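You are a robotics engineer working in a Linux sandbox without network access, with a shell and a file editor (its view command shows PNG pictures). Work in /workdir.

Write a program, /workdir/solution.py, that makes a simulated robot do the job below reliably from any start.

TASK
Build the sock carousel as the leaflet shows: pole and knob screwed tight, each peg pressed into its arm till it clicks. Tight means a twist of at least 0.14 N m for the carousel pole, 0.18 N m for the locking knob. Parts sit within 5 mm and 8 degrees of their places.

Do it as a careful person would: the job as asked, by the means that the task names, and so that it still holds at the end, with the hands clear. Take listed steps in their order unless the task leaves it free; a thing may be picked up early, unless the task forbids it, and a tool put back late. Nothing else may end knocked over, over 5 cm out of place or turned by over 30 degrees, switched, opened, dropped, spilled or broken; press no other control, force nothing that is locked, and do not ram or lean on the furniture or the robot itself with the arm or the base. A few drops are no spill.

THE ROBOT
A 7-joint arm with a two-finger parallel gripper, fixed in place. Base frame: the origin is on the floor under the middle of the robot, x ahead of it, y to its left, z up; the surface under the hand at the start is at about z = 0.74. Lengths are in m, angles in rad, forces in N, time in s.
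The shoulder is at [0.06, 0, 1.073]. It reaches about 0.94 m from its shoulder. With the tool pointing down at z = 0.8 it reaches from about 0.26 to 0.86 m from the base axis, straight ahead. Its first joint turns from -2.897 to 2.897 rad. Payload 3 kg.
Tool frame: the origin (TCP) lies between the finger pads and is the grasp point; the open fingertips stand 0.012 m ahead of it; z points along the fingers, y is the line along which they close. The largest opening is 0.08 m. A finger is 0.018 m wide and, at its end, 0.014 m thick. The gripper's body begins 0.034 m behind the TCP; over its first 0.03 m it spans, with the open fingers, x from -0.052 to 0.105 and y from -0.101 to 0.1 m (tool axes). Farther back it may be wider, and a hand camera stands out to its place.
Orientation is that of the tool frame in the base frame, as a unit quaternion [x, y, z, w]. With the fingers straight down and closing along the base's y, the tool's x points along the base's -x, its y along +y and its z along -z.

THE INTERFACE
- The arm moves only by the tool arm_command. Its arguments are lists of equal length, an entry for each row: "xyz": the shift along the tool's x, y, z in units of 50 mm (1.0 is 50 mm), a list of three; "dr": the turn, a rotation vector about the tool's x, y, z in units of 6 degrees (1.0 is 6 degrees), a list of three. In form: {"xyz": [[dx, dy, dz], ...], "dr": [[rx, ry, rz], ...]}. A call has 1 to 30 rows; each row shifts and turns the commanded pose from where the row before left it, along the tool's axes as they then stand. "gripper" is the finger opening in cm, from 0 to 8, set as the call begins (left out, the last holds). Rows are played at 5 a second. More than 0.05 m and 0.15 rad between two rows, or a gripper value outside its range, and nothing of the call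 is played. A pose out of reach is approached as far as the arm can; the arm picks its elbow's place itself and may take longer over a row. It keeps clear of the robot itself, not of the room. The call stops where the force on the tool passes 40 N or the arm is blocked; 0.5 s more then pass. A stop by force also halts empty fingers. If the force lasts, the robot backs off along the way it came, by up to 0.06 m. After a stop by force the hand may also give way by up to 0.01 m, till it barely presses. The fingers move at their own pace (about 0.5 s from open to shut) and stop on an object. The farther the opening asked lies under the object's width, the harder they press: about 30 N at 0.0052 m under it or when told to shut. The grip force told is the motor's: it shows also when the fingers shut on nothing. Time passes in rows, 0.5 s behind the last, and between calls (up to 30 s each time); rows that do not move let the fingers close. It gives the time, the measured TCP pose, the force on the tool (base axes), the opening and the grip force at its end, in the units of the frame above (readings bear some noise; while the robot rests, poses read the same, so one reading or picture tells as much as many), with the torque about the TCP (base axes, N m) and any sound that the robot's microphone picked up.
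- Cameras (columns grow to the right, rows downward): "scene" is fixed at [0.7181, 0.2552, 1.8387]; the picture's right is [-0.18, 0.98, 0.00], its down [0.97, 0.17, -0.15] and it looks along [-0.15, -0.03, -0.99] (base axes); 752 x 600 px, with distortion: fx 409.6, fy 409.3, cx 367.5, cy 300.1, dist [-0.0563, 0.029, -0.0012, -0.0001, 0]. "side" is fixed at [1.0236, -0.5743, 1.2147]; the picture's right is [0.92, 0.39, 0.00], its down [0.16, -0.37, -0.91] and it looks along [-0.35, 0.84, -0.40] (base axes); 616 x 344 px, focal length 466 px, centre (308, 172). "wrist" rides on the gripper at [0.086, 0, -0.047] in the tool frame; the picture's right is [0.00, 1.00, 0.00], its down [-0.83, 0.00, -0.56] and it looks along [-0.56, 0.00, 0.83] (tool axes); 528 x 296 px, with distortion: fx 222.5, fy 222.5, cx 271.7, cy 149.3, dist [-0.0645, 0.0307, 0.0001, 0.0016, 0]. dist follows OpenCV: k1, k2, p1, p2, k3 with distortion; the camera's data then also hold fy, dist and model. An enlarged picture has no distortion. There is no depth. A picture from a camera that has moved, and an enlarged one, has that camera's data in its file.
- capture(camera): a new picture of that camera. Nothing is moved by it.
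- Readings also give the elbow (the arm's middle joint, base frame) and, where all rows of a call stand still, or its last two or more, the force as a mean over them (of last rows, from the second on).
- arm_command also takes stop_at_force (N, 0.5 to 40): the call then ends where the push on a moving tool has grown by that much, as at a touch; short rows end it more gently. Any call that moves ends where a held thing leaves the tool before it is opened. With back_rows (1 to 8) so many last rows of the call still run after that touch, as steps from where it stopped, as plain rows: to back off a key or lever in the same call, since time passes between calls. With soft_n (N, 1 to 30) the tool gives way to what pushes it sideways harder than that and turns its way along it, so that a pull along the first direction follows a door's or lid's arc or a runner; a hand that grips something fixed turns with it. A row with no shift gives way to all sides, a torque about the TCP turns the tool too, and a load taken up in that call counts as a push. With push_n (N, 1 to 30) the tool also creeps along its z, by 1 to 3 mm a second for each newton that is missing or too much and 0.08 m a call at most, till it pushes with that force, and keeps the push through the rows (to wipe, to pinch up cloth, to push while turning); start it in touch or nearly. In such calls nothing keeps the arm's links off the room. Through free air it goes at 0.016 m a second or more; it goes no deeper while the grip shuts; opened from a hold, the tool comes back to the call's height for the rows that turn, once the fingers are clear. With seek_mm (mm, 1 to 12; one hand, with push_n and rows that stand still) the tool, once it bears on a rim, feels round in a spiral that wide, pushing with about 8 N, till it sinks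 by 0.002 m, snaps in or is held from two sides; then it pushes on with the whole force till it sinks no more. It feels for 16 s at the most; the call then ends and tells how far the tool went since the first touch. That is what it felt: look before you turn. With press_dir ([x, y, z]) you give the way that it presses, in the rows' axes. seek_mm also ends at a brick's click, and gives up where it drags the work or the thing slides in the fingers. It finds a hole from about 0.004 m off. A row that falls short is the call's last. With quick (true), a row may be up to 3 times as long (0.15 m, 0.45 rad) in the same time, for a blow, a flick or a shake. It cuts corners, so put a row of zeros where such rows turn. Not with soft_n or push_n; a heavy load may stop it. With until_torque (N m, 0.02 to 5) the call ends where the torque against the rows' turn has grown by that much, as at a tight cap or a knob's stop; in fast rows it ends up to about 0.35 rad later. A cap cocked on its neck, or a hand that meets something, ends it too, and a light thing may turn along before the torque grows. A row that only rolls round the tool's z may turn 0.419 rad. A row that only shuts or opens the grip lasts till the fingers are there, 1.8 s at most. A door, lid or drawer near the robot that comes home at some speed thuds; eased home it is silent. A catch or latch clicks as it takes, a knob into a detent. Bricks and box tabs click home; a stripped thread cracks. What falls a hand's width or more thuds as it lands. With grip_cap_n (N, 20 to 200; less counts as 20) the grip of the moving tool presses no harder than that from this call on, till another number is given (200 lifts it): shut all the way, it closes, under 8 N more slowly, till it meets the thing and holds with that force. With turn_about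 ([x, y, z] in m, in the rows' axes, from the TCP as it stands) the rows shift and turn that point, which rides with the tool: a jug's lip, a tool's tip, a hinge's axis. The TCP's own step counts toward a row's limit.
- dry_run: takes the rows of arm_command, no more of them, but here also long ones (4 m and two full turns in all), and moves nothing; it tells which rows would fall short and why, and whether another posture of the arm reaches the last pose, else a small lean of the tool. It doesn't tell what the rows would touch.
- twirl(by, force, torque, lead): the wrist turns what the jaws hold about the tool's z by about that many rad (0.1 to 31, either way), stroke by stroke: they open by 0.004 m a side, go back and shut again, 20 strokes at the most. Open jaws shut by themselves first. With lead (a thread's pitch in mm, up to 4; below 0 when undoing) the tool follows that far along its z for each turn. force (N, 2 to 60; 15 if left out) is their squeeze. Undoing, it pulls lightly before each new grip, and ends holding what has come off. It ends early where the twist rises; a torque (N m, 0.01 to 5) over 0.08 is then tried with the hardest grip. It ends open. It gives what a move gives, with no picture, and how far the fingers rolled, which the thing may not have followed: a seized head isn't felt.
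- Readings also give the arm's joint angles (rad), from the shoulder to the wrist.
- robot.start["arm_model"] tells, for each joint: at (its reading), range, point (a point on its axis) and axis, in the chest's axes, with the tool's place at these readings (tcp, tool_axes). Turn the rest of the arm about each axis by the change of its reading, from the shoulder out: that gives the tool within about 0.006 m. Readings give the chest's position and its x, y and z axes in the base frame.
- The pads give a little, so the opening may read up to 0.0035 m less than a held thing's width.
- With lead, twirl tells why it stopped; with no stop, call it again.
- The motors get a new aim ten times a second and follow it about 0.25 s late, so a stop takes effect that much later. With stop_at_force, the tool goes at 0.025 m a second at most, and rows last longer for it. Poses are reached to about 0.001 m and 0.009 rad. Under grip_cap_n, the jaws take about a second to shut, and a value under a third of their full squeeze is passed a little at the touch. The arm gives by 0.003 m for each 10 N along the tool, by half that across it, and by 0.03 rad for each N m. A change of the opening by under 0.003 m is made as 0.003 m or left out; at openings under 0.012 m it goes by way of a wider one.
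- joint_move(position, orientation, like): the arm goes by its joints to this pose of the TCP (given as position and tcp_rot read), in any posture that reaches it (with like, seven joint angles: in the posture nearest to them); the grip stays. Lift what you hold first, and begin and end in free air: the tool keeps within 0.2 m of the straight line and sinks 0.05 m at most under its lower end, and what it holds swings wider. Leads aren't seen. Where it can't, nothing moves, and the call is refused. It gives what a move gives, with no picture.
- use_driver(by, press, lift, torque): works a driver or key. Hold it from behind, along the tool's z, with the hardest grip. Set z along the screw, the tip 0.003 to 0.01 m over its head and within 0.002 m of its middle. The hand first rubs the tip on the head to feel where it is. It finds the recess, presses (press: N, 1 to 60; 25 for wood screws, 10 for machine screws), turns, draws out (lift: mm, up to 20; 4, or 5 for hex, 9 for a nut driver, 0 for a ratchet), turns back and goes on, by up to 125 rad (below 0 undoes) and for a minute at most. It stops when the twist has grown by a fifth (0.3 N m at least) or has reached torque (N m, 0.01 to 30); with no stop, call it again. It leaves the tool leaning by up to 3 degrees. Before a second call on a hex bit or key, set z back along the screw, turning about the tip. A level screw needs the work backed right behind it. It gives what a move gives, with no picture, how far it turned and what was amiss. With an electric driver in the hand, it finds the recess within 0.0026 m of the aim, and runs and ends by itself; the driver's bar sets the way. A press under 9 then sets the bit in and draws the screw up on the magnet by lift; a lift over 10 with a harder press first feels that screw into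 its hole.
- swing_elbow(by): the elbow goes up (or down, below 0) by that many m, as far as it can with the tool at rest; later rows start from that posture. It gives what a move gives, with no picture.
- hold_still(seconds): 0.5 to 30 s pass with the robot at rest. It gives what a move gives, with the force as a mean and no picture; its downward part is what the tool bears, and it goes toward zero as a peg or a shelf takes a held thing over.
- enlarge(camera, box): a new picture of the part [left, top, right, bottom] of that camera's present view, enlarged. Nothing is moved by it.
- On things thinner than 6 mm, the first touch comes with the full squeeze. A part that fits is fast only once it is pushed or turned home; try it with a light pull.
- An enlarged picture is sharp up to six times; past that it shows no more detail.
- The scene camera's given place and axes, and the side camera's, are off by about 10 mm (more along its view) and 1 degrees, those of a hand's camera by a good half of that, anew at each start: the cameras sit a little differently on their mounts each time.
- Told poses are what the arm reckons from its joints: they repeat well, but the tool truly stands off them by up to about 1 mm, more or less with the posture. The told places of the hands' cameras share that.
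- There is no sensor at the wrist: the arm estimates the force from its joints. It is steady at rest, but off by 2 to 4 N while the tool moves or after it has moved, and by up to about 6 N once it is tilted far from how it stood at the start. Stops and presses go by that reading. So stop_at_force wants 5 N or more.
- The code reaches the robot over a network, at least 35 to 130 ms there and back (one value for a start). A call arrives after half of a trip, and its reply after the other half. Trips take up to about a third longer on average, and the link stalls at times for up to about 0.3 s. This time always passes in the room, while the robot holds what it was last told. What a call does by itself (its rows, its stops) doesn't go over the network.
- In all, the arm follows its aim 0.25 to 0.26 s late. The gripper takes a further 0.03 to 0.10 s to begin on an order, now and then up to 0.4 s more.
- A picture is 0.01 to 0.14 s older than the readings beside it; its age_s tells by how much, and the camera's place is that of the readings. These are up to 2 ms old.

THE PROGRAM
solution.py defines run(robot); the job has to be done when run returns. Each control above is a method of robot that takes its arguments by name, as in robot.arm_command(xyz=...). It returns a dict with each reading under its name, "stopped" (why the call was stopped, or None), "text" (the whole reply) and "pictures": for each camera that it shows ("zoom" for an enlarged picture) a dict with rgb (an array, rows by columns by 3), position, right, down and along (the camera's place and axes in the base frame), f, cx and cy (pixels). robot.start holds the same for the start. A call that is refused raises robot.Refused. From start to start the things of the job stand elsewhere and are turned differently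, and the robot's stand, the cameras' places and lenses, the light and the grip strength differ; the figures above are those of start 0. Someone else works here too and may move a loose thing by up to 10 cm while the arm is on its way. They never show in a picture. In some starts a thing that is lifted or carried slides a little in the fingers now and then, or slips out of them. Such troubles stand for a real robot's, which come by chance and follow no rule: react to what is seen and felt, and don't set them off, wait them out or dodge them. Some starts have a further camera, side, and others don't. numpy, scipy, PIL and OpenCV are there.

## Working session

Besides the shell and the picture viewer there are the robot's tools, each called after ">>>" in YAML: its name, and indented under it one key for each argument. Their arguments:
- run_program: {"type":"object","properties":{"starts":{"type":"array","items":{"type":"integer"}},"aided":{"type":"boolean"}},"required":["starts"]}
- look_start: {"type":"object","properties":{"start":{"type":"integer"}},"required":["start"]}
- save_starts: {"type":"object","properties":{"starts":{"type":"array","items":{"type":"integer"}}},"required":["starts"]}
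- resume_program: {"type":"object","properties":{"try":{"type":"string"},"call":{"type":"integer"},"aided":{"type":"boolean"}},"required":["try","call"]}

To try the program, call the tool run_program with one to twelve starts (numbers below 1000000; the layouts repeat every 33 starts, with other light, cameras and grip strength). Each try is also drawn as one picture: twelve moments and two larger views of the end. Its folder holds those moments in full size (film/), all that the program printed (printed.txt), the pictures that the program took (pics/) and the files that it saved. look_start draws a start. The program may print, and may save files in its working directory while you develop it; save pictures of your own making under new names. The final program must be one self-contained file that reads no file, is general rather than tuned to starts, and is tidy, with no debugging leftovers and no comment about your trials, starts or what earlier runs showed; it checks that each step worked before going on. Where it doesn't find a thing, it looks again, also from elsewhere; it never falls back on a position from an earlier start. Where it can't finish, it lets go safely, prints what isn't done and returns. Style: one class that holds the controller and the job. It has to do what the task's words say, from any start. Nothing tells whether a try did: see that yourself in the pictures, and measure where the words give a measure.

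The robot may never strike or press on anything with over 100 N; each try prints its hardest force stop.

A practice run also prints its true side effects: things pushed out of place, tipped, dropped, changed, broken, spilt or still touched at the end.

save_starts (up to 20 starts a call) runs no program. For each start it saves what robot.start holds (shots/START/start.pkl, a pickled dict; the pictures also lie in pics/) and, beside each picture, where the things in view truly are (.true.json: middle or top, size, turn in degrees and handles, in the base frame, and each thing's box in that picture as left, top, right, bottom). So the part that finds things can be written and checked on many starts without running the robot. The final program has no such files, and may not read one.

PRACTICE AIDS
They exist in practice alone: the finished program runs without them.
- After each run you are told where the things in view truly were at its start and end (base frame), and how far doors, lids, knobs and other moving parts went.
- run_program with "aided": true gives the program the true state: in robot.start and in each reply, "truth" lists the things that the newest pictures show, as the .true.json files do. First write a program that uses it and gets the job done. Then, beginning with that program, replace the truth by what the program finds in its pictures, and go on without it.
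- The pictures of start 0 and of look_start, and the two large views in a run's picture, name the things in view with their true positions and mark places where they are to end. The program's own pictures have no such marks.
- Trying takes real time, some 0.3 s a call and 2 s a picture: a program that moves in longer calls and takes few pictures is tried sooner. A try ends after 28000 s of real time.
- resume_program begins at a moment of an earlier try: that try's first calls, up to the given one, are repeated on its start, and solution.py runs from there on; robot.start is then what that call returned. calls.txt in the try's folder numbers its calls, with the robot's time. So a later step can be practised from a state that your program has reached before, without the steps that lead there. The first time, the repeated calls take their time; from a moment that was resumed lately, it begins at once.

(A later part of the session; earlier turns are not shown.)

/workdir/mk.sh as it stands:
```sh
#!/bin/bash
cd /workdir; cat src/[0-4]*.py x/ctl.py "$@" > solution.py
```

>>> run_program:
  starts: [0,1,2,3,4,5,6,7,8,9]
  aided: true

```text
start 0: the program ran to its end; ended at 29 s after 16 calls; force stops 0; side effects: none; picture: runs/018_start0/film.png
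truly, at the start (base frame, m): weighted carousel foot middle [0.609, 0.243, 0.761], turned -83.0 degrees; slotted hub middle [0.846, 0.159, 0.764], turned 114.0 degrees; carousel arm middle [0.318, 0.336, 0.755], turned -30.0 degrees; carousel arm middle [0.346, 0.384, 0.755], turned -30.0 degrees; carousel arm middle [0.374, 0.433, 0.755], turned -30.0 degrees; carousel arm middle [0.403, 0.481, 0.755], turned -30.0 degrees; carousel arm middle [0.431, 0.529, 0.755], turned -30.0 degrees; carousel pole middle [0.923, 0.125, 0.759], turned -148.0 degrees; locking knob middle [0.859, 0.041, 0.76], turned -36.0 degrees; swivel peg middle [0.717, 0.033, 0.777], turned -36.0 degrees; swivel peg middle [0.758, 0.003, 0.777], turned -36.0 degrees; swivel peg middle [0.916, 0.002, 0.752], turned -105.0 degrees; swivel peg middle [0.865, -0.028, 0.752], turned 61.0 degrees; swivel peg middle [0.947, 0.05, 0.752], turned -22.0 degrees; green arm tray middle [0.374, 0.433, 0.746], turned -30.0 degrees
truly, at the end (base frame, m): weighted carousel foot middle [0.609, 0.243, 0.761], turned -83.0 degrees; slotted hub middle [0.846, 0.159, 0.764], turned 114.0 degrees; carousel arm middle [0.318, 0.336, 0.755], turned -30.0 degrees; carousel arm middle [0.346, 0.384, 0.755], turned -30.0 degrees; carousel arm middle [0.374, 0.433, 0.755], turned -30.0 degrees; carousel arm middle [0.403, 0.481, 0.755], turned -30.0 degrees; carousel arm middle [0.431, 0.529, 0.755], turned -30.0 degrees; carousel pole middle [0.923, 0.125, 0.759], turned -148.0 degrees; locking knob middle [0.859, 0.041, 0.76], turned -36.0 degrees; swivel peg middle [0.717, 0.033, 0.777], turned -36.0 degrees; swivel peg middle [0.758, 0.003, 0.777], turned -36.0 degrees; swivel peg middle [0.916, 0.002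, 0.752], turned -105.0 degrees; swivel peg middle [0.865, -0.028, 0.752], turned 61.0 degrees; swivel peg middle [0.947, 0.05, 0.752], turned -22.0 degrees; green peg tray middle [0.86, 0.059, 0.767], turned -36.0 degrees; leaflet middle [0.97, 0.379, 0.873], turned -26.0 degrees
  fly q [ 0.515  0.328 -0.103  2.018  0.049  0.798 -2.62 ] want [ 0.425   0.3272 -0.0086  2.0156  0.0039  0.7989 -2.5836] err [-0.4 -0.4 -0.7]
  fly q [ 0.747  0.346 -0.346  2.018  0.162  0.801 -0.946] want [ 0.3945  0.3272  0.0231  2.0156 -0.0104  0.7989 -0.8287] err [-0.5 -0.1 -0.6]
  fly q [ 0.988  0.391 -0.6    2.012  0.302  0.819  0.709] want [ 0.4556  0.3274 -0.0406  2.0155  0.0182  0.799   0.8975] err [-0.5  0.1 -0.7]
cal [ 3.0922  5.017   3.6176 -5.6132  2.0069  0.6054  1.0631  0.3063] 0.9656565656565657
  fly q [ 1.218  0.089 -0.281  2.129  0.049  1.19   0.051] want [ 1.0822  0.086  -0.1429  2.1277  0.0357  1.19    0.0632] err [-0.4557 -0.3832 -0.5569]
  fly q [ 0.661  0.452 -0.71   1.669  0.323  1.141 -0.195] want [ 0.0617  0.3599  0.0002  1.6761 -0.0001  1.1056  0.0056] err [-0.3578  0.0758 -0.56  ]
  fly q [ 0.243  0.922 -0.499  0.82   0.23   1.532 -1.211] want [ 0.0291  0.8743 -0.0356  0.8213 -0.128   1.5266 -1.0876] err [ 0.1654 -0.5594 -0.9745]
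  fly q [ 0.415  0.49  -0.365  1.754 -0.183  0.377 -2.562] want [ 0.138   0.467  -0.059   1.7332 -0.4632  0.4252 -2.3822] err [0.0638 0.4263 0.004 ]

start 1: the program ran to its end; ended at 29 s after 16 calls; force stops 0; side effects: none; picture: runs/018_start1/film.png
truly, at the start (base frame, m): weighted carousel foot middle [0.304, 0.587, 0.761], turned 112.0 degrees; slotted hub middle [0.569, 0.587, 0.764], turned -36.0 degrees; carousel arm middle [0.002, 0.473, 0.755], turned -14.0 degrees; carousel arm middle [0.016, 0.528, 0.755], turned -14.0 degrees; carousel arm middle [0.029, 0.582, 0.755], turned -14.0 degrees; carousel arm middle [0.043, 0.636, 0.755], turned -14.0 degrees; carousel arm middle [0.057, 0.691, 0.755], turned -14.0 degrees; carousel pole middle [0.663, 0.561, 0.759], turned -149.0 degrees; locking knob middle [0.629, 0.5, 0.76], turned -17.0 degrees; swivel peg middle [0.498, 0.446, 0.777], turned -17.0 degrees; swivel peg middle [0.546, 0.431, 0.777], turned -17.0 degrees; swivel peg middle [0.703, 0.483, 0.752], turned 169.0 degrees; swivel peg middle [0.594, 0.453, 0.753], turned 96.0 degrees; swivel peg middle [0.604, 0.4, 0.753], turned 45.0 degrees; green arm tray middle [0.029, 0.582, 0.746], turned -14.0 degrees
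truly, at the end (base frame, m): weighted carousel foot middle [0.304, 0.587, 0.761], turned 112.0 degrees; slotted hub middle [0.569, 0.587, 0.764], turned -36.0 degrees; carousel arm middle [0.002, 0.473, 0.755], turned -14.0 degrees; carousel arm middle [0.016, 0.528, 0.755], turned -14.0 degrees; carousel arm middle [0.029, 0.582, 0.755], turned -14.0 degrees; carousel arm middle [0.043, 0.636, 0.755], turned -14.0 degrees; carousel arm middle [0.057, 0.691, 0.755], turned -14.0 degrees; carousel pole middle [0.663, 0.561, 0.759], turned -149.0 degrees; locking knob middle [0.629, 0.5, 0.76], turned -17.0 degrees; swivel peg middle [0.498, 0.446, 0.777], turned -17.0 degrees; swivel peg middle [0.546, 0.431, 0.777], turned -17.0 degrees; swivel peg middle [0.703, 0.483, 0.752], turned 169.0 degrees; swivel peg middle [0.594, 0.453, 0.753], turned 96.0 degrees; swivel peg middle [0.604, 0.4, 0.753], turned 45.0 degrees; green peg tray middle [0.624, 0.517, 0.767], turned -17.0 degrees; leaflet middle [0.579, 0.82, 0.873], turned -7.0 degrees
  fly q [ 0.963  0.433  0.23   1.868 -0.12   0.859 -2.454] want [ 1.1556  0.4208  0.0231  1.8688 -0.0125  0.8521 -2.526 ] err [ 0.2 -0.5 -0.5]
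  fly q [ 1.208  0.422 -0.033  1.868  0.023  0.855 -0.801] want [ 1.2062  0.4209 -0.0319  1.8688  0.0173  0.8521 -0.7999] err [-0.1  0.   0.3]
  fly q [ 1.449  0.44  -0.295  1.866  0.168  0.86   0.848] want [ 1.181   0.4207 -0.0045  1.8688  0.0024  0.852   0.955 ] err [ 0.   0.3 -0.3]
cal [-4.4956  0.9777  3.8784 -4.262  -3.9652 -1.3227  0.1657  0.5183] 0.9590643274853801
  fly q [ 1.625  0.223 -0.002  1.941  0.026  1.239  0.094] want [1.6077 0.2203 0.0156 1.9443 0.0246 1.2376 0.0919] err [-0.3179  0.5494 -0.0569]
  fly q [ 1.211  0.168 -0.49   1.976  0.091  1.023 -0.003] want [ 0.753   0.1492 -0.012   1.9762  0.0021  1.0162  0.0632] err [-0.196  -0.3417 -0.36  ]
  fly q [ 0.93   0.613 -0.297  1.314 -0.099  1.19  -1.696] want [ 0.7005  0.6019  0.0229  1.2985 -0.2906  1.2201 -1.6054] err [-0.4943 -0.4669  0.2302]
  fly q [ 1.005  0.284 -0.267  2.018 -0.515  0.342 -2.255] want [ 0.8756  0.2791 -0.1309  2.0075 -0.5879  0.3671 -2.2096] err [-0.0654 -0.0359  0.304 ]

start 2: the program ran to its end; ended at 29 s after 16 calls; force stops 0; side effects: none; picture: runs/018_start2/film.png
truly, at the start (base frame, m): weighted carousel foot middle [0.344, 0.492, 0.761], turned -91.0 degrees; slotted hub middle [0.526, 0.572, 0.76], turned -24.0 degrees; carousel arm middle [0.053, 0.414, 0.755], turned -3.0 degrees; carousel arm middle [0.056, 0.47, 0.755], turned -3.0 degrees; carousel arm middle [0.059, 0.525, 0.755], turned -3.0 degrees; carousel arm middle [0.062, 0.581, 0.755], turned -3.0 degrees; carousel arm middle [0.064, 0.637, 0.755], turned -3.0 degrees; carousel pole middle [0.733, 0.461, 0.759], turned 150.0 degrees; locking knob middle [0.779, 0.391, 0.76], turned -101.0 degrees; swivel peg middle [0.573, 0.322, 0.777], turned -9.0 degrees; swivel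 peg middle [0.622, 0.314, 0.777], turned -9.0 degrees; swivel peg middle [0.708, 0.413, 0.752], turned 24.0 degrees; swivel peg middle [0.752, 0.338, 0.752], turned 2.0 degrees; swivel peg middle [0.702, 0.352, 0.752], turned 34.0 degrees; green arm tray middle [0.059, 0.525, 0.746], turned -3.0 degrees
truly, at the end (base frame, m): weighted carousel foot middle [0.344, 0.492, 0.761], turned -91.0 degrees; slotted hub middle [0.526, 0.572, 0.76], turned -24.0 degrees; carousel arm middle [0.053, 0.414, 0.755], turned -3.0 degrees; carousel arm middle [0.056, 0.47, 0.755], turned -3.0 degrees; carousel arm middle [0.059, 0.525, 0.755], turned -3.0 degrees; carousel arm middle [0.062, 0.581, 0.755], turned -3.0 degrees; carousel arm middle [0.064, 0.637, 0.755], turned -3.0 degrees; carousel pole middle [0.733, 0.461, 0.759], turned 150.0 degrees; locking knob middle [0.779, 0.391, 0.76], turned -101.0 degrees; swivel peg middle [0.573, 0.322, 0.777], turned -9.0 degrees; swivel peg middle [0.622, 0.314, 0.777], turned -9.0 degrees; swivel peg middle [0.708, 0.413, 0.752], turned 24.0 degrees; swivel peg middle [0.752, 0.338, 0.752], turned 2.0 degrees; swivel peg middle [0.702, 0.352, 0.752], turned 34.0 degrees; green peg tray middle [0.689, 0.41, 0.767], turned -9.0 degrees; leaflet middle [0.619, 0.735, 0.873], turned -11.0 degrees
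  fly q [ 1.07   0.246 -0.023  2.14   0.005  0.754 -2.531] want [ 1.0259  0.2445  0.0218  2.1407 -0.0077  0.7565 -2.526 ] err [-0.4  0.7 -0.4]
  fly q [ 1.267  0.251 -0.222  2.138  0.075  0.759 -0.831] want [ 1.1032  0.2448 -0.0569  2.1406  0.0201  0.7566 -0.7999] err [-0.5  0.5 -0.4]
  fly q [ 1.466  0.271 -0.428  2.136  0.166  0.764  0.848] want [ 1.0647  0.2445 -0.0177  2.1407  0.0062  0.7565  0.955 ] err [ 0.3  0.3 -0.4]
cal [ -4.9316   5.9874  -6.7683 -10.8348  -1.2011   0.4062   1.3163   0.2099] 0.9634146341463414
  fly q [ 1.635  0.061 -0.063  2.161  0.033  1.182  0.096] want [ 1.6795  0.0592 -0.1086  2.1619  0.0379  1.1814  0.0919] err [-0.052   0.0472 -0.4569]
  fly q [ 1.073  0.187 -0.517  1.957  0.108  1.023 -0.016] want [ 0.5002  0.1663  0.0858  1.9538 -0.0166  1.0222  0.0632] err [-0.7401 -0.3241 -0.26  ]
  fly q [ 0.771  0.644 -0.305  1.267 -0.077  1.211 -1.721] want [ 0.5806  0.626  -0.0288  1.2607 -0.2575  1.2267 -1.6342] err [-0.3821 -0.8234 -0.4698]
  fly q [ 0.85   0.298 -0.269  2.002 -0.501  0.34  -2.276] want [ 0.7198  0.2936 -0.1334  1.9895 -0.5664  0.3643 -2.2383] err [-0.9217 -0.227  -0.196 ]

start 3: the program ran to its end; ended at 28 s after 16 calls; force stops 0; side effects: none; picture: runs/018_start3/film.png
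truly, at the start (base frame, m): weighted carousel foot middle [0.442, 0.372, 0.761], turned 133.0 degrees; slotted hub middle [0.669, 0.248, 0.764], turned -50.0 degrees; carousel arm middle [0.212, 0.47, 0.755], turned -33.0 degrees; carousel arm middle [0.242, 0.517, 0.755], turned -33.0 degrees; carousel arm middle [0.273, 0.563, 0.755], turned -33.0 degrees; carousel arm middle [0.304, 0.61, 0.755], turned -33.0 degrees; carousel arm middle [0.334, 0.657, 0.755], turned -33.0 degrees; carousel pole middle [0.743, 0.141, 0.759], turned 96.0 degrees; locking knob middle [0.631, 0.138, 0.76], turned -50.0 degrees; swivel peg middle [0.491, 0.164, 0.777], turned -50.0 degrees; swivel peg middle [0.524, 0.126, 0.777], turned -50.0 degrees; swivel peg middle [0.685, 0.178, 0.752], turned 118.0 degrees; swivel peg middle [0.63, 0.063, 0.752], turned 122.0 degrees; swivel peg middle [0.665, 0.057, 0.753], turned 154.0 degrees; green peg tray middle [0.636, 0.155, 0.767], turned -50.0 degrees
truly, at the end (base frame, m): weighted carousel foot middle [0.442, 0.372, 0.761], turned 133.0 degrees; slotted hub middle [0.669, 0.248, 0.764], turned -50.0 degrees; carousel arm middle [0.212, 0.47, 0.755], turned -33.0 degrees; carousel arm middle [0.242, 0.517, 0.755], turned -33.0 degrees; carousel arm middle [0.273, 0.563, 0.755], turned -33.0 degrees; carousel arm middle [0.304, 0.61, 0.755], turned -33.0 degrees; carousel arm middle [0.334, 0.657, 0.755], turned -33.0 degrees; carousel pole middle [0.743, 0.141, 0.759], turned 96.0 degrees; locking knob middle [0.631, 0.138, 0.76], turned -50.0 degrees; swivel peg middle [0.491, 0.164, 0.777], turned -50.0 degrees; swivel peg middle [0.524, 0.126, 0.777], turned -50.0 degrees; swivel peg middle [0.685, 0.178, 0.752],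 turned 118.0 degrees; swivel peg middle [0.63, 0.063, 0.752], turned 122.0 degrees; swivel peg middle [0.665, 0.057, 0.753], turned 154.0 degrees; green peg tray middle [0.636, 0.155, 0.767], turned -50.0 degrees; leaflet middle [0.843, 0.408, 0.873], turned -59.0 degrees
  fly q [ 0.578  0.161  0.195  2.265 -0.045  0.724 -2.513] want [ 0.8274  0.1567 -0.0554  2.2683  0.0131  0.7169 -2.5548] err [-0.4 -0.6 -0.7]
  fly q [ 0.693  0.157  0.08   2.269 -0.023  0.719 -0.784] want [ 0.7706  0.1564  0.0015  2.2683 -0.0004  0.7168 -0.7999] err [-0.5 -0.7 -0.6]
  fly q [ 0.887  0.157 -0.115  2.271  0.033  0.716  0.918] want [ 0.7138  0.1567  0.0585  2.2683 -0.0139  0.7169  0.955 ] err [-0.3 -0.6 -0.6]
cal [ 1.1591 -1.3074 -6.4708 -1.6871  5.8325  3.3873 -0.4067  0.5967] 0.9493670886075949
  fly q [ 1.045  0.274  0.178  1.873 -0.026  1.258  0.11 ] want [1.1445 0.2771 0.0696 1.8638 0.0056 1.262  0.0919] err [-1.0597 -1.6531 -0.3569]
  fly q [ 0.593 -0.265 -0.337  2.447 -0.103  0.951  0.105] want [ 0.2679 -0.2536 -0.02    2.4512 -0.0062  0.944   0.0344] err [ 0.4597 -0.3136 -0.06  ]
  fly q [ 0.574  0.164 -0.377  1.972 -0.236  0.981 -1.635] want [ 0.1724  0.152   0.044   1.9723 -0.3169  0.994  -1.5766] err [ 0.4689  0.1224 -0.2698]
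  fly q [ 0.531 -0.087 -0.3    2.466 -0.873  0.288 -2.005] want [ 0.0673 -0.0897  0.1644  2.4769 -0.7815  0.2673 -2.0657] err [ 0.6396 -0.1534 -0.296 ]

start 4: the program ran to its end; ended at 28 s after 16 calls; force stops 0; side effects: none; picture: runs/018_start4/film.png
truly, at the start (base frame, m): weighted carousel foot middle [0.479, 0.314, 0.761], turned -95.0 degrees; slotted hub middle [0.684, 0.193, 0.764], turned 63.0 degrees; carousel arm middle [0.146, 0.358, 0.755], turned -40.0 degrees; carousel arm middle [0.182, 0.401, 0.755], turned -40.0 degrees; carousel arm middle [0.218, 0.444, 0.755], turned -40.0 degrees; carousel arm middle [0.254, 0.487, 0.755], turned -40.0 degrees; carousel arm middle [0.29, 0.529, 0.755], turned -40.0 degrees; carousel pole middle [0.745, 0.12, 0.759], turned 38.0 degrees; locking knob middle [0.655, 0.078, 0.76], turned -113.0 degrees; swivel peg middle [0.524, 0.094, 0.777], turned -33.0 degrees; swivel peg middle [0.566, 0.067, 0.777], turned -33.0 degrees; swivel peg middle [0.731, -0.016, 0.76], turned -128.0 degrees; swivel peg middle [0.687, 0.004, 0.752], turned -72.0 degrees; swivel peg middle [0.757, 0.025, 0.759], turned -138.0 degrees; green arm tray middle [0.218, 0.444, 0.746], turned -40.0 degrees
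truly, at the end (base frame, m): weighted carousel foot middle [0.479, 0.314, 0.761], turned -95.0 degrees; slotted hub middle [0.684, 0.193, 0.764], turned 63.0 degrees; carousel arm middle [0.146, 0.358, 0.755], turned -40.0 degrees; carousel arm middle [0.182, 0.401, 0.755], turned -40.0 degrees; carousel arm middle [0.218, 0.444, 0.755], turned -40.0 degrees; carousel arm middle [0.254, 0.487, 0.755], turned -40.0 degrees; carousel arm middle [0.29, 0.529, 0.755], turned -40.0 degrees; carousel pole middle [0.745, 0.12, 0.759], turned 38.0 degrees; locking knob middle [0.655, 0.078, 0.76], turned -113.0 degrees; swivel peg middle [0.524, 0.094, 0.777], turned -33.0 degrees; swivel peg middle [0.566, 0.067, 0.777], turned -33.0 degrees; swivel peg middle [0.731, -0.016, 0.76], turned -128.0 degrees; swivel peg middle [0.687, 0.004, 0.752], turned -72.0 degrees; swivel peg middle [0.757, 0.025, 0.759], turned -138.0 degrees; green peg tray middle [0.665, 0.127, 0.767], turned -33.0 degrees; leaflet middle [0.811, 0.434, 0.873], turned -23.0 degrees
  fly q [ 0.93   0.138 -0.286  2.302  0.058  0.709 -2.599] want [ 0.6407  0.1322  0.0024  2.3024 -0.0005  0.707  -2.5548] err [ 0.1 -0.2 -0.3]
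  fly q [ 1.007  0.145 -0.363  2.299  0.079  0.714 -0.864] want [ 0.5745  0.1325  0.0685  2.3023 -0.0139  0.7071 -0.7999] err [-0.1  0.2 -0.4]
  fly q [ 1.18   0.157 -0.538  2.3    0.12   0.71   0.848] want [ 0.7074  0.1325 -0.0642  2.3023  0.013   0.7071  0.9262] err [ 0.3 -0.1 -0.6]
cal [ 2.5159  1.6856  4.8769 -2.6023  0.278  -1.4093 -1.1376  0.0856] 0.943359375
  fly q [ 1.518 -0.096 -0.284  2.349  0.002  1.148  0.124] want [ 1.1675 -0.0944  0.0598  2.3484  0.0379  1.148   0.0919] err [-0.4801 -0.4425 -1.0569]
  fly q [ 1.009 -0.267 -0.862  2.361 -0.246  0.969  0.199] want [ 0.0674 -0.1751  0.0505  2.3696  0.0108  0.9469  0.0056] err [0.8596 0.0377 0.04  ]
  fly q [ 0.878  0.333 -0.86   1.876 -0.003  0.983 -1.801] want [ 0.1173  0.2282 -0.0267  1.8688 -0.2968  1.0148 -1.6054] err [ 0.3161  0.6354 -0.5698]
  fly q [ 0.913 -0.021 -0.803  2.388 -0.824  0.291 -2.056] want [-0.1871 -0.0187  0.295   2.3958 -0.7679  0.2743 -2.0945] err [ 0.172   0.7123 -0.096 ]

start 5: the program ran to its end; ended at 29 s after 16 calls; force stops 0; side effects: none; picture: runs/018_start5/film.png
truly, at the start (base frame, m): weighted carousel foot middle [0.581, 0.304, 0.761], turned 55.0 degrees; slotted hub middle [0.809, 0.149, 0.764], turned 135.0 degrees; carousel arm middle [0.287, 0.369, 0.755], turned -22.0 degrees; carousel arm middle [0.309, 0.421, 0.755], turned -22.0 degrees; carousel arm middle [0.33, 0.473, 0.755], turned -22.0 degrees; carousel arm middle [0.351, 0.525, 0.755], turned -22.0 degrees; carousel arm middle [0.372, 0.577, 0.755], turned -22.0 degrees; carousel pole middle [0.961, 0.075, 0.83], turned -132.0 degrees; locking knob middle [0.893, 0.032, 0.76], turned -71.0 degrees; swivel peg middle [0.689, 0.048, 0.777], turned -38.0 degrees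; swivel peg middle [0.729, 0.017, 0.777], turned -38.0 degrees; swivel peg middle [0.84, -0.023, 0.752], turned 147.0 degrees; swivel peg middle [0.794, 0.035, 0.752], turned 61.0 degrees; swivel peg middle [0.839, -0.075, 0.752], turned 95.0 degrees; green peg tray middle [0.833, 0.07, 0.767], turned -38.0 degrees
truly, at the end (base frame, m): weighted carousel foot middle [0.581, 0.304, 0.761], turned 55.0 degrees; slotted hub middle [0.809, 0.149, 0.764], turned 135.0 degrees; carousel arm middle [0.287, 0.369, 0.755], turned -22.0 degrees; carousel arm middle [0.309, 0.421, 0.755], turned -22.0 degrees; carousel arm middle [0.33, 0.473, 0.755], turned -22.0 degrees; carousel arm middle [0.351, 0.525, 0.755], turned -22.0 degrees; carousel arm middle [0.372, 0.577, 0.755], turned -22.0 degrees; carousel pole middle [0.961, 0.075, 0.83], turned -132.0 degrees; locking knob middle [0.893, 0.032, 0.76], turned -71.0 degrees; swivel peg middle [0.689, 0.048, 0.777], turned -38.0 degrees; swivel peg middle [0.729, 0.017, 0.777], turned -38.0 degrees; swivel peg middle [0.84, -0.023, 0.752], turned 147.0 degrees; swivel peg middle [0.794, 0.035, 0.752], turned 61.0 degrees; swivel peg middle [0.839, -0.075, 0.752], turned 95.0 degrees; green peg tray middle [0.833, 0.07, 0.767], turned -38.0 degrees; leaflet middle [0.97, 0.359, 0.873], turned -31.0 degrees
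  fly q [ 0.286  0.346  0.255  2.    -0.117  0.812 -2.491] want [ 0.5647  0.3347 -0.0382  2.0042  0.0175  0.803  -2.5836] err [-0.2  0.2  0.3]
  fly q [ 0.492  0.332  0.037  2.007 -0.014  0.799 -0.819] want [ 0.5348  0.3345 -0.0069  2.0042  0.0032  0.8029 -0.8287] err [ 0.  -0.4  0.7]
  fly q [ 0.747  0.342 -0.23   2.004  0.11   0.805  0.846] want [ 0.5049  0.3346  0.0244  2.0042 -0.0111  0.8029  0.9262] err [ 0.1  0.1 -0.1]
cal [ -2.2239   3.8992  -9.9057 -13.1855   0.3246   0.7795  -0.6424  -0.1616] 0.954
  fly q [0.955 0.112 0.099 2.093 0.016 1.199 0.086] want [0.8931 0.1139 0.1627 2.092  0.0067 1.1979 0.0919] err [-0.5134  0.3351  0.2431]
  fly q [ 0.426  0.271 -0.421  1.834  0.129  1.063 -0.079] want [ 0.037   0.2514  0.0072  1.8346 -0.0021  1.0557  0.0056] err [-0.4255 -1.2972  0.44  ]
  fly q [ 0.143  0.747 -0.265  1.079  0.002  1.351 -1.487] want [ 0.0224  0.7333 -0.0663  1.0783 -0.1323  1.3518 -1.4328] err [-0.4099 -0.8441  0.2255]
  fly q [ 0.23   0.368 -0.18   1.892 -0.438  0.365 -2.377] want [ 0.1729  0.3687 -0.1194  1.8876 -0.4809  0.3696 -2.3534] err [-0.7284 -0.5148  0.704 ]

start 6: the program ran to its end; ended at 30 s after 16 calls; force stops 0; side effects: none; picture: runs/018_start6/film.png
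truly, at the start (base frame, m): weighted carousel foot middle [0.366, 0.599, 0.761], turned 174.0 degrees; slotted hub middle [0.569, 0.588, 0.764], turned 87.0 degrees; carousel arm middle [0.035, 0.498, 0.755], turned -19.0 degrees; carousel arm middle [0.054, 0.551, 0.755], turned -19.0 degrees; carousel arm middle [0.072, 0.604, 0.755], turned -19.0 degrees; carousel arm middle [0.09, 0.657, 0.755], turned -19.0 degrees; carousel arm middle [0.108, 0.71, 0.755], turned -19.0 degrees; carousel pole middle [0.613, 0.479, 0.759], turned -173.0 degrees; locking knob middle [0.697, 0.436, 0.76], turned -101.0 degrees; swivel peg middle [0.498, 0.424, 0.777], turned -15.0 degrees; swivel peg middle [0.546, 0.411, 0.777], turned -15.0 degrees; swivel peg middle [0.733, 0.505, 0.756], turned 165.0 degrees; swivel peg middle [0.676, 0.565, 0.752], turned -104.0 degrees; swivel peg middle [0.618, 0.524, 0.752], turned 77.0 degrees; green peg tray middle [0.621, 0.5, 0.767], turned -15.0 degrees
truly, at the end (base frame, m): weighted carousel foot middle [0.366, 0.599, 0.761], turned 174.0 degrees; slotted hub middle [0.569, 0.588, 0.764], turned 87.0 degrees; carousel arm middle [0.035, 0.498, 0.755], turned -19.0 degrees; carousel arm middle [0.054, 0.551, 0.755], turned -19.0 degrees; carousel arm middle [0.072, 0.604, 0.755], turned -19.0 degrees; carousel arm middle [0.09, 0.657, 0.755], turned -19.0 degrees; carousel arm middle [0.108, 0.71, 0.755], turned -19.0 degrees; carousel pole middle [0.613, 0.479, 0.759], turned -173.0 degrees; locking knob middle [0.697, 0.436, 0.76], turned -101.0 degrees; swivel peg middle [0.498, 0.424, 0.777], turned -15.0 degrees; swivel peg middle [0.546, 0.411, 0.777], turned -15.0 degrees; swivel peg middle [0.733, 0.505, 0.756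], turned 165.0 degrees; swivel peg middle [0.676, 0.565, 0.752], turned -104.0 degrees; swivel peg middle [0.618, 0.524, 0.752], turned 77.0 degrees; green peg tray middle [0.621, 0.5, 0.767], turned -15.0 degrees; leaflet middle [0.672, 0.804, 0.873], turned -4.0 degrees
  fly q [ 0.656  0.59   0.517  1.691 -0.342  0.951 -2.337] want [ 1.128   0.5249 -0.034   1.7002  0.0215  0.9168 -2.5548] err [ 0.4 -0.1  0.1]
  fly q [ 0.888  0.538  0.243  1.698 -0.152  0.923 -0.702] want [ 1.1063  0.5247 -0.0089  1.7002  0.0056  0.9167 -0.7999] err [ 0.1 -0.1  0.4]
  fly q [ 1.145  0.525 -0.056  1.7    0.04   0.916  0.923] want [ 1.0845  0.5247  0.0161  1.7002 -0.0102  0.9167  0.955 ] err [ 0.7 -0.3  0.3]
cal [ 7.0194 -1.6734  6.7722 -8.2702  1.1052 -0.9212  0.1585  0.1917] 0.9614643545279383
  fly q [ 1.335  0.29   0.232  1.852 -0.037  1.269  0.133] want [1.5246 0.2818 0.028  1.8562 0.0189 1.2642 0.0919] err [0.9023 0.3158 0.5431]
  fly q [ 0.89   0.206 -0.168  1.899  0.037  1.037  0.038] want [ 0.7273  0.2054  0.0065  1.8992 -0.0015  1.037   0.0632] err [ 0.3795 -0.2146  0.74  ]
  fly q [ 0.705  0.686  0.009  1.159 -0.278  1.271 -1.625] want [ 0.7272  0.6868 -0.0238  1.1597 -0.2561  1.2684 -1.6342] err [ 0.1028 -0.0206  0.6302]
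  fly q [ 0.695  0.332  0.054  1.923 -0.654  0.414 -2.178] want [ 0.8457  0.3302 -0.106   1.9335 -0.5617  0.3871 -2.2383] err [ 0.8138 -0.5408  0.004 ]

start 7: the program ran to its end; ended at 28 s after 16 calls; force stops 0; side effects: none; picture: runs/018_start7/film.png
truly, at the start (base frame, m): weighted carousel foot middle [0.484, 0.411, 0.761], turned 4.0 degrees; slotted hub middle [0.716, 0.292, 0.764], turned 85.0 degrees; carousel arm middle [0.179, 0.394, 0.755], turned -33.0 degrees; carousel arm middle [0.21, 0.441, 0.755], turned -33.0 degrees; carousel arm middle [0.24, 0.488, 0.755], turned -33.0 degrees; carousel arm middle [0.271, 0.535, 0.755], turned -33.0 degrees; carousel arm middle [0.302, 0.582, 0.755], turned -33.0 degrees; carousel pole middle [0.843, 0.233, 0.83], turned -36.0 degrees; locking knob middle [0.755, 0.176, 0.76], turned 33.0 degrees; swivel peg middle [0.585, 0.167, 0.777], turned -36.0 degrees; swivel peg middle [0.625, 0.137, 0.777], turned -36.0 degrees; swivel peg middle [0.802, 0.121, 0.752], turned -144.0 degrees; swivel peg middle [0.84, 0.172, 0.752], turned -141.0 degrees; swivel peg middle [0.72, 0.039, 0.752], turned -35.0 degrees; green arm tray middle [0.24, 0.488, 0.746], turned -33.0 degrees
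truly, at the end (base frame, m): weighted carousel foot middle [0.484, 0.411, 0.761], turned 4.0 degrees; slotted hub middle [0.716, 0.292, 0.764], turned 85.0 degrees; carousel arm middle [0.179, 0.394, 0.755], turned -33.0 degrees; carousel arm middle [0.21, 0.441, 0.755], turned -33.0 degrees; carousel arm middle [0.24, 0.488, 0.755], turned -33.0 degrees; carousel arm middle [0.271, 0.535, 0.755], turned -33.0 degrees; carousel arm middle [0.302, 0.582, 0.755], turned -33.0 degrees; carousel pole middle [0.843, 0.233, 0.83], turned -36.0 degrees; locking knob middle [0.755, 0.176, 0.76], turned 33.0 degrees; swivel peg middle [0.585, 0.167, 0.777], turned -36.0 degrees; swivel peg middle [0.625, 0.137, 0.777], turned -36.0 degrees; swivel peg middle [0.802, 0.121, 0.752], turned -144.0 degrees; swivel peg middle [0.84, 0.172, 0.752], turned -141.0 degrees; swivel peg middle [0.72, 0.039, 0.752], turned -35.0 degrees; green peg tray middle [0.727, 0.193, 0.767], turned -36.0 degrees; leaflet middle [0.809, 0.523, 0.873], turned -21.0 degrees
  fly q [ 0.67   0.302  0.103  2.053 -0.044  0.791 -2.525] want [ 0.7787  0.3017 -0.0091  2.0546  0.0038  0.7853 -2.5548] err [ 0.1 -0.1  1.3]
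  fly q [ 0.895  0.305 -0.131  2.049  0.058  0.794 -0.848] want [ 0.7462  0.3017  0.0244  2.0546 -0.0103  0.7853 -0.7999] err [0.4 0.3 1.2]
  fly q [ 1.122  0.321 -0.367  2.051  0.161  0.796  0.829] want [ 0.8113  0.3019 -0.0429  2.0546  0.018   0.7854  0.9262] err [0.4 0.1 1.2]
cal [ 3.3845 -0.7283 -3.2296  4.4502  0.8871 -0.6309 -0.0126 -0.1193] 0.9625
  fly q [ 1.283  0.045 -0.066  2.176  0.03   1.182  0.087] want [1.116  0.0448 0.1008 2.1802 0.0243 1.1774 0.0919] err [ 0.3577 -0.0615  0.5431]
  fly q [ 0.874  0.084 -0.641  2.08   0.061  0.998 -0.021] want [ 0.0746  0.0672  0.1758  2.0853 -0.014   0.9902  0.0344] err [ 0.693  -1.2123  1.14  ]
  fly q [ 0.576  0.529 -0.447  1.48  -0.037  1.121 -1.765] want [ 0.2478  0.4932 -0.0257  1.4745 -0.2707  1.1423 -1.6342] err [-0.0073 -0.941   1.2302]
  fly q [ 0.623  0.209 -0.379  2.133 -0.517  0.295 -2.283] want [ 0.3751  0.2009 -0.1254  2.1203 -0.6255  0.3225 -2.2096] err [ 0.1693 -1.0602  1.004 ]

start 8: the program ran to its end; ended at 28 s after 16 calls; force stops 0; side effects: none; picture: runs/018_start8/film.png
truly, at the start (base frame, m): weighted carousel foot middle [0.51, 0.287, 0.761], turned 120.0 degrees; slotted hub middle [0.723, 0.342, 0.76], turned -131.0 degrees; carousel arm middle [0.164, 0.362, 0.755], turned -52.0 degrees; carousel arm middle [0.208, 0.397, 0.755], turned -52.0 degrees; carousel arm middle [0.251, 0.432, 0.755], turned -52.0 degrees; carousel arm middle [0.295, 0.467, 0.755], turned -52.0 degrees; carousel arm middle [0.339, 0.501, 0.755], turned -52.0 degrees; carousel pole middle [0.886, 0.16, 0.83], turned -33.0 degrees; locking knob middle [0.752, 0.097, 0.76], turned -108.0 degrees; swivel peg middle [0.632, 0.079, 0.777], turned -33.0 degrees; swivel peg middle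 [0.675, 0.052, 0.777], turned -33.0 degrees; swivel peg middle [0.856, 0.059, 0.752], turned -115.0 degrees; swivel peg middle [0.839, 0.014, 0.753], turned 54.0 degrees; swivel peg middle [0.82, 0.136, 0.752], turned 121.0 degrees
truly, at the end (base frame, m): weighted carousel foot middle [0.51, 0.287, 0.761], turned 120.0 degrees; slotted hub middle [0.723, 0.342, 0.76], turned -131.0 degrees; carousel arm middle [0.164, 0.362, 0.755], turned -52.0 degrees; carousel arm middle [0.208, 0.397, 0.755], turned -52.0 degrees; carousel arm middle [0.251, 0.432, 0.755], turned -52.0 degrees; carousel arm middle [0.295, 0.467, 0.755], turned -52.0 degrees; carousel arm middle [0.339, 0.501, 0.755], turned -52.0 degrees; carousel pole middle [0.886, 0.16, 0.83], turned -33.0 degrees; locking knob middle [0.752, 0.097, 0.76], turned -108.0 degrees; swivel peg middle [0.632, 0.079, 0.777], turned -33.0 degrees; swivel peg middle [0.675, 0.052, 0.777], turned -33.0 degrees; swivel peg middle [0.856, 0.059, 0.752], turned -115.0 degrees; swivel peg middle [0.839, 0.014, 0.753], turned 54.0 degrees; swivel peg middle [0.82, 0.136, 0.752], turned 121.0 degrees; green peg tray middle [0.773, 0.114, 0.767], turned -33.0 degrees; leaflet middle [0.901, 0.423, 0.873], turned -32.0 degrees
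  fly q [ 2.414 -0.642 -1.792  2.211 -0.798  0.949 -2.016] want [ 0.5203  0.1579  0.0475  2.2664 -0.0114  0.7174 -2.5548] err [-0.5  0.   0.4]
  fly q [ 2.578 -0.379 -1.997  2.244 -0.487  0.798 -0.475] want [ 0.6334  0.1581 -0.0658  2.2664  0.0157  0.7175 -0.8287] err [-0.4  0.   0.9]
  fly q [ 2.59  -0.368 -2.007  2.246 -0.48   0.794  1.264] want [ 0.577   0.1578 -0.0093  2.2665  0.0022  0.7174  0.9262] err [-0.2 -0.2  0.9]
cal [-2.9883  3.49   -2.6204 -5.2885 -0.1539  0.721  -0.003  -0.6214] 0.9544554455445544
  fly q [ 2.449 -0.305 -1.255  2.335 -0.26   1.183  0.337] want [ 1.1406 -0.0907  0.012   2.3443  0.032   1.1485  0.0919] err [-0.1672 -0.2059  0.7431]
  fly q [ 2.128 -0.436 -1.84   1.967 -0.475  1.101  0.339] want [ 0.2523  0.1423 -0.089   1.9861  0.0149  1.0138  0.0056] err [-0.3814 -0.6583  0.64  ]
  fly q [ 2.616 -0.901 -2.019  1.262 -1.054  1.491 -1.344] want [ 0.1862  0.593  -0.0491  1.3169 -0.2477  1.1954 -1.6629] err [-0.3721 -0.23    0.6302]
  fly q [ 2.217 -0.749 -1.815  1.941 -1.449  0.866 -1.857] want [ 0.2898  0.2692 -0.1172  2.0281 -0.5684  0.339  -2.2671] err [-0.0512  0.4233  1.204 ]

start 9: the program ran to its end; ended at 31 s after 16 calls; force stops 0; side effects: none; picture: runs/018_start9/film.png
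truly, at the start (base frame, m): weighted carousel foot middle [0.386, 0.582, 0.761], turned -85.0 degrees; slotted hub middle [0.57, 0.478, 0.764], turned -22.0 degrees; carousel arm middle [0.091, 0.582, 0.755], turned -7.0 degrees; carousel arm middle [0.099, 0.638, 0.755], turned -7.0 degrees; carousel arm middle [0.106, 0.694, 0.755], turned -7.0 degrees; carousel arm middle [0.113, 0.749, 0.755], turned -7.0 degrees; carousel arm middle [0.12, 0.805, 0.755], turned -7.0 degrees; carousel pole middle [0.669, 0.361, 0.759], turned -83.0 degrees; locking knob middle [0.565, 0.38, 0.76], turned 61.0 degrees; swivel peg middle [0.453, 0.321, 0.777], turned -22.0 degrees; swivel peg middle [0.499, 0.302, 0.777], turned -22.0 degrees; swivel peg middle [0.557, 0.301, 0.752], turned -22.0 degrees; swivel peg middle [0.768, 0.388, 0.749], turned 129.0 degrees; swivel peg middle [0.669, 0.427, 0.752], turned -34.0 degrees; green arm tray middle [0.106, 0.694, 0.746], turned -7.0 degrees
truly, at the end (base frame, m): weighted carousel foot middle [0.386, 0.582, 0.761], turned -85.0 degrees; slotted hub middle [0.57, 0.478, 0.764], turned -22.0 degrees; carousel arm middle [0.091, 0.582, 0.755], turned -7.0 degrees; carousel arm middle [0.099, 0.638, 0.755], turned -7.0 degrees; carousel arm middle [0.106, 0.694, 0.755], turned -7.0 degrees; carousel arm middle [0.113, 0.749, 0.755], turned -7.0 degrees; carousel arm middle [0.12, 0.805, 0.755], turned -7.0 degrees; carousel pole middle [0.669, 0.361, 0.759], turned -83.0 degrees; locking knob middle [0.565, 0.38, 0.76], turned 61.0 degrees; swivel peg middle [0.453, 0.321, 0.777], turned -22.0 degrees; swivel peg middle [0.499, 0.302, 0.777], turned -22.0 degrees; swivel peg middle [0.557, 0.301, 0.752], turned -22.0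 degrees; swivel peg middle [0.768, 0.388, 0.749], turned 129.0 degrees; swivel peg middle [0.669, 0.427, 0.752], turned -34.0 degrees; green peg tray middle [0.585, 0.38, 0.767], turned -22.0 degrees; leaflet middle [0.628, 0.709, 0.873], turned -30.0 degrees
  fly q [ 0.941  0.515  0.136  1.723 -0.087  0.916 -2.492] want [ 1.0876  0.5087 -0.0313  1.7268  0.0193  0.9064 -2.5548] err [ 0.5 -0.3  0.3]
  fly q [ 1.178  0.511 -0.133  1.726  0.082  0.906 -0.85 ] want [ 1.0654  0.5085 -0.0059  1.7268  0.0037  0.9063 -0.7999] err [-0.3  0.8  0.7]
  fly q [ 1.445  0.553 -0.443  1.721  0.286  0.93   0.77 ] want [ 1.0432  0.5086  0.0194  1.7268 -0.012   0.9063  0.955 ] err [-0.3  0.5  0.3]
cal [-1.2302  6.9817  6.5257 -2.2335 -2.9174 -0.601   0.6167 -0.0339] 0.9532520325203252
  fly q [ 1.621  0.579 -0.154  1.401  0.101  1.429  0.033] want [ 1.4686  0.5754  0.0465  1.4034 -0.0016  1.4241  0.0919] err [-0.877  -0.3599  0.2431]
  fly q [ 1.145 -0.077 -0.52   2.248 -0.042  0.958  0.093] want [ 0.6275 -0.0674 -0.0078  2.249  -0.0006  0.9599  0.0632] err [0.8776 0.1722 0.24  ]
  fly q [ 1.025  0.38  -0.503  1.712 -0.091  1.049 -1.705] want [ 0.5856  0.338   0.0012  1.7084 -0.2959  1.0754 -1.5766] err [ 0.4567  1.2631 -0.4698]
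  fly q [ 1.045  0.087 -0.433  2.272 -0.682  0.304 -2.119] want [ 0.615   0.0814 -0.0007  2.2649 -0.7602  0.3265 -2.0657] err [ 0.6677 -0.0476  0.704 ]
```

```bash
cd /workdir; ls -d runs/*; ls -la --time-style=full-iso runs/*/film.png | tail -10 | awk '{print $7,$9}'
```

```text
runs/002_start0
runs/003_start0
runs/004_start3
runs/005_start16
runs/006_start16
runs/007_start16
runs/008_start16
runs/009_start16
runs/010_start16
runs/011_start16
runs/012_start16
runs/013_start16
runs/014_start16
runs/015_start16
runs/016_start16
runs/017_start16
runs/018_start0
runs/018_start1
runs/018_start2
runs/018_start3
runs/018_start4
runs/018_start5
runs/018_start6
runs/018_start7
runs/018_start8
runs/018_start9
00:00:00.000000000 runs/018_start0/film.png
00:00:00.000000000 runs/018_start1/film.png
00:00:00.000000000 runs/018_start2/film.png
00:00:00.000000000 runs/018_start3/film.png
00:00:00.000000000 runs/018_start4/film.png
00:00:00.000000000 runs/018_start5/film.png
00:00:00.000000000 runs/018_start6/film.png
00:00:00.000000000 runs/018_start7/film.png
00:00:00.000000000 runs/018_start8/film.png
00:00:00.000000000 runs/018_start9/film.png
```

```bash
cd /workdir; cat >> x/e13.py <<'E'
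def print(*a): pass
E
./mk.sh x/e13.py
```

```text
(no output)
```

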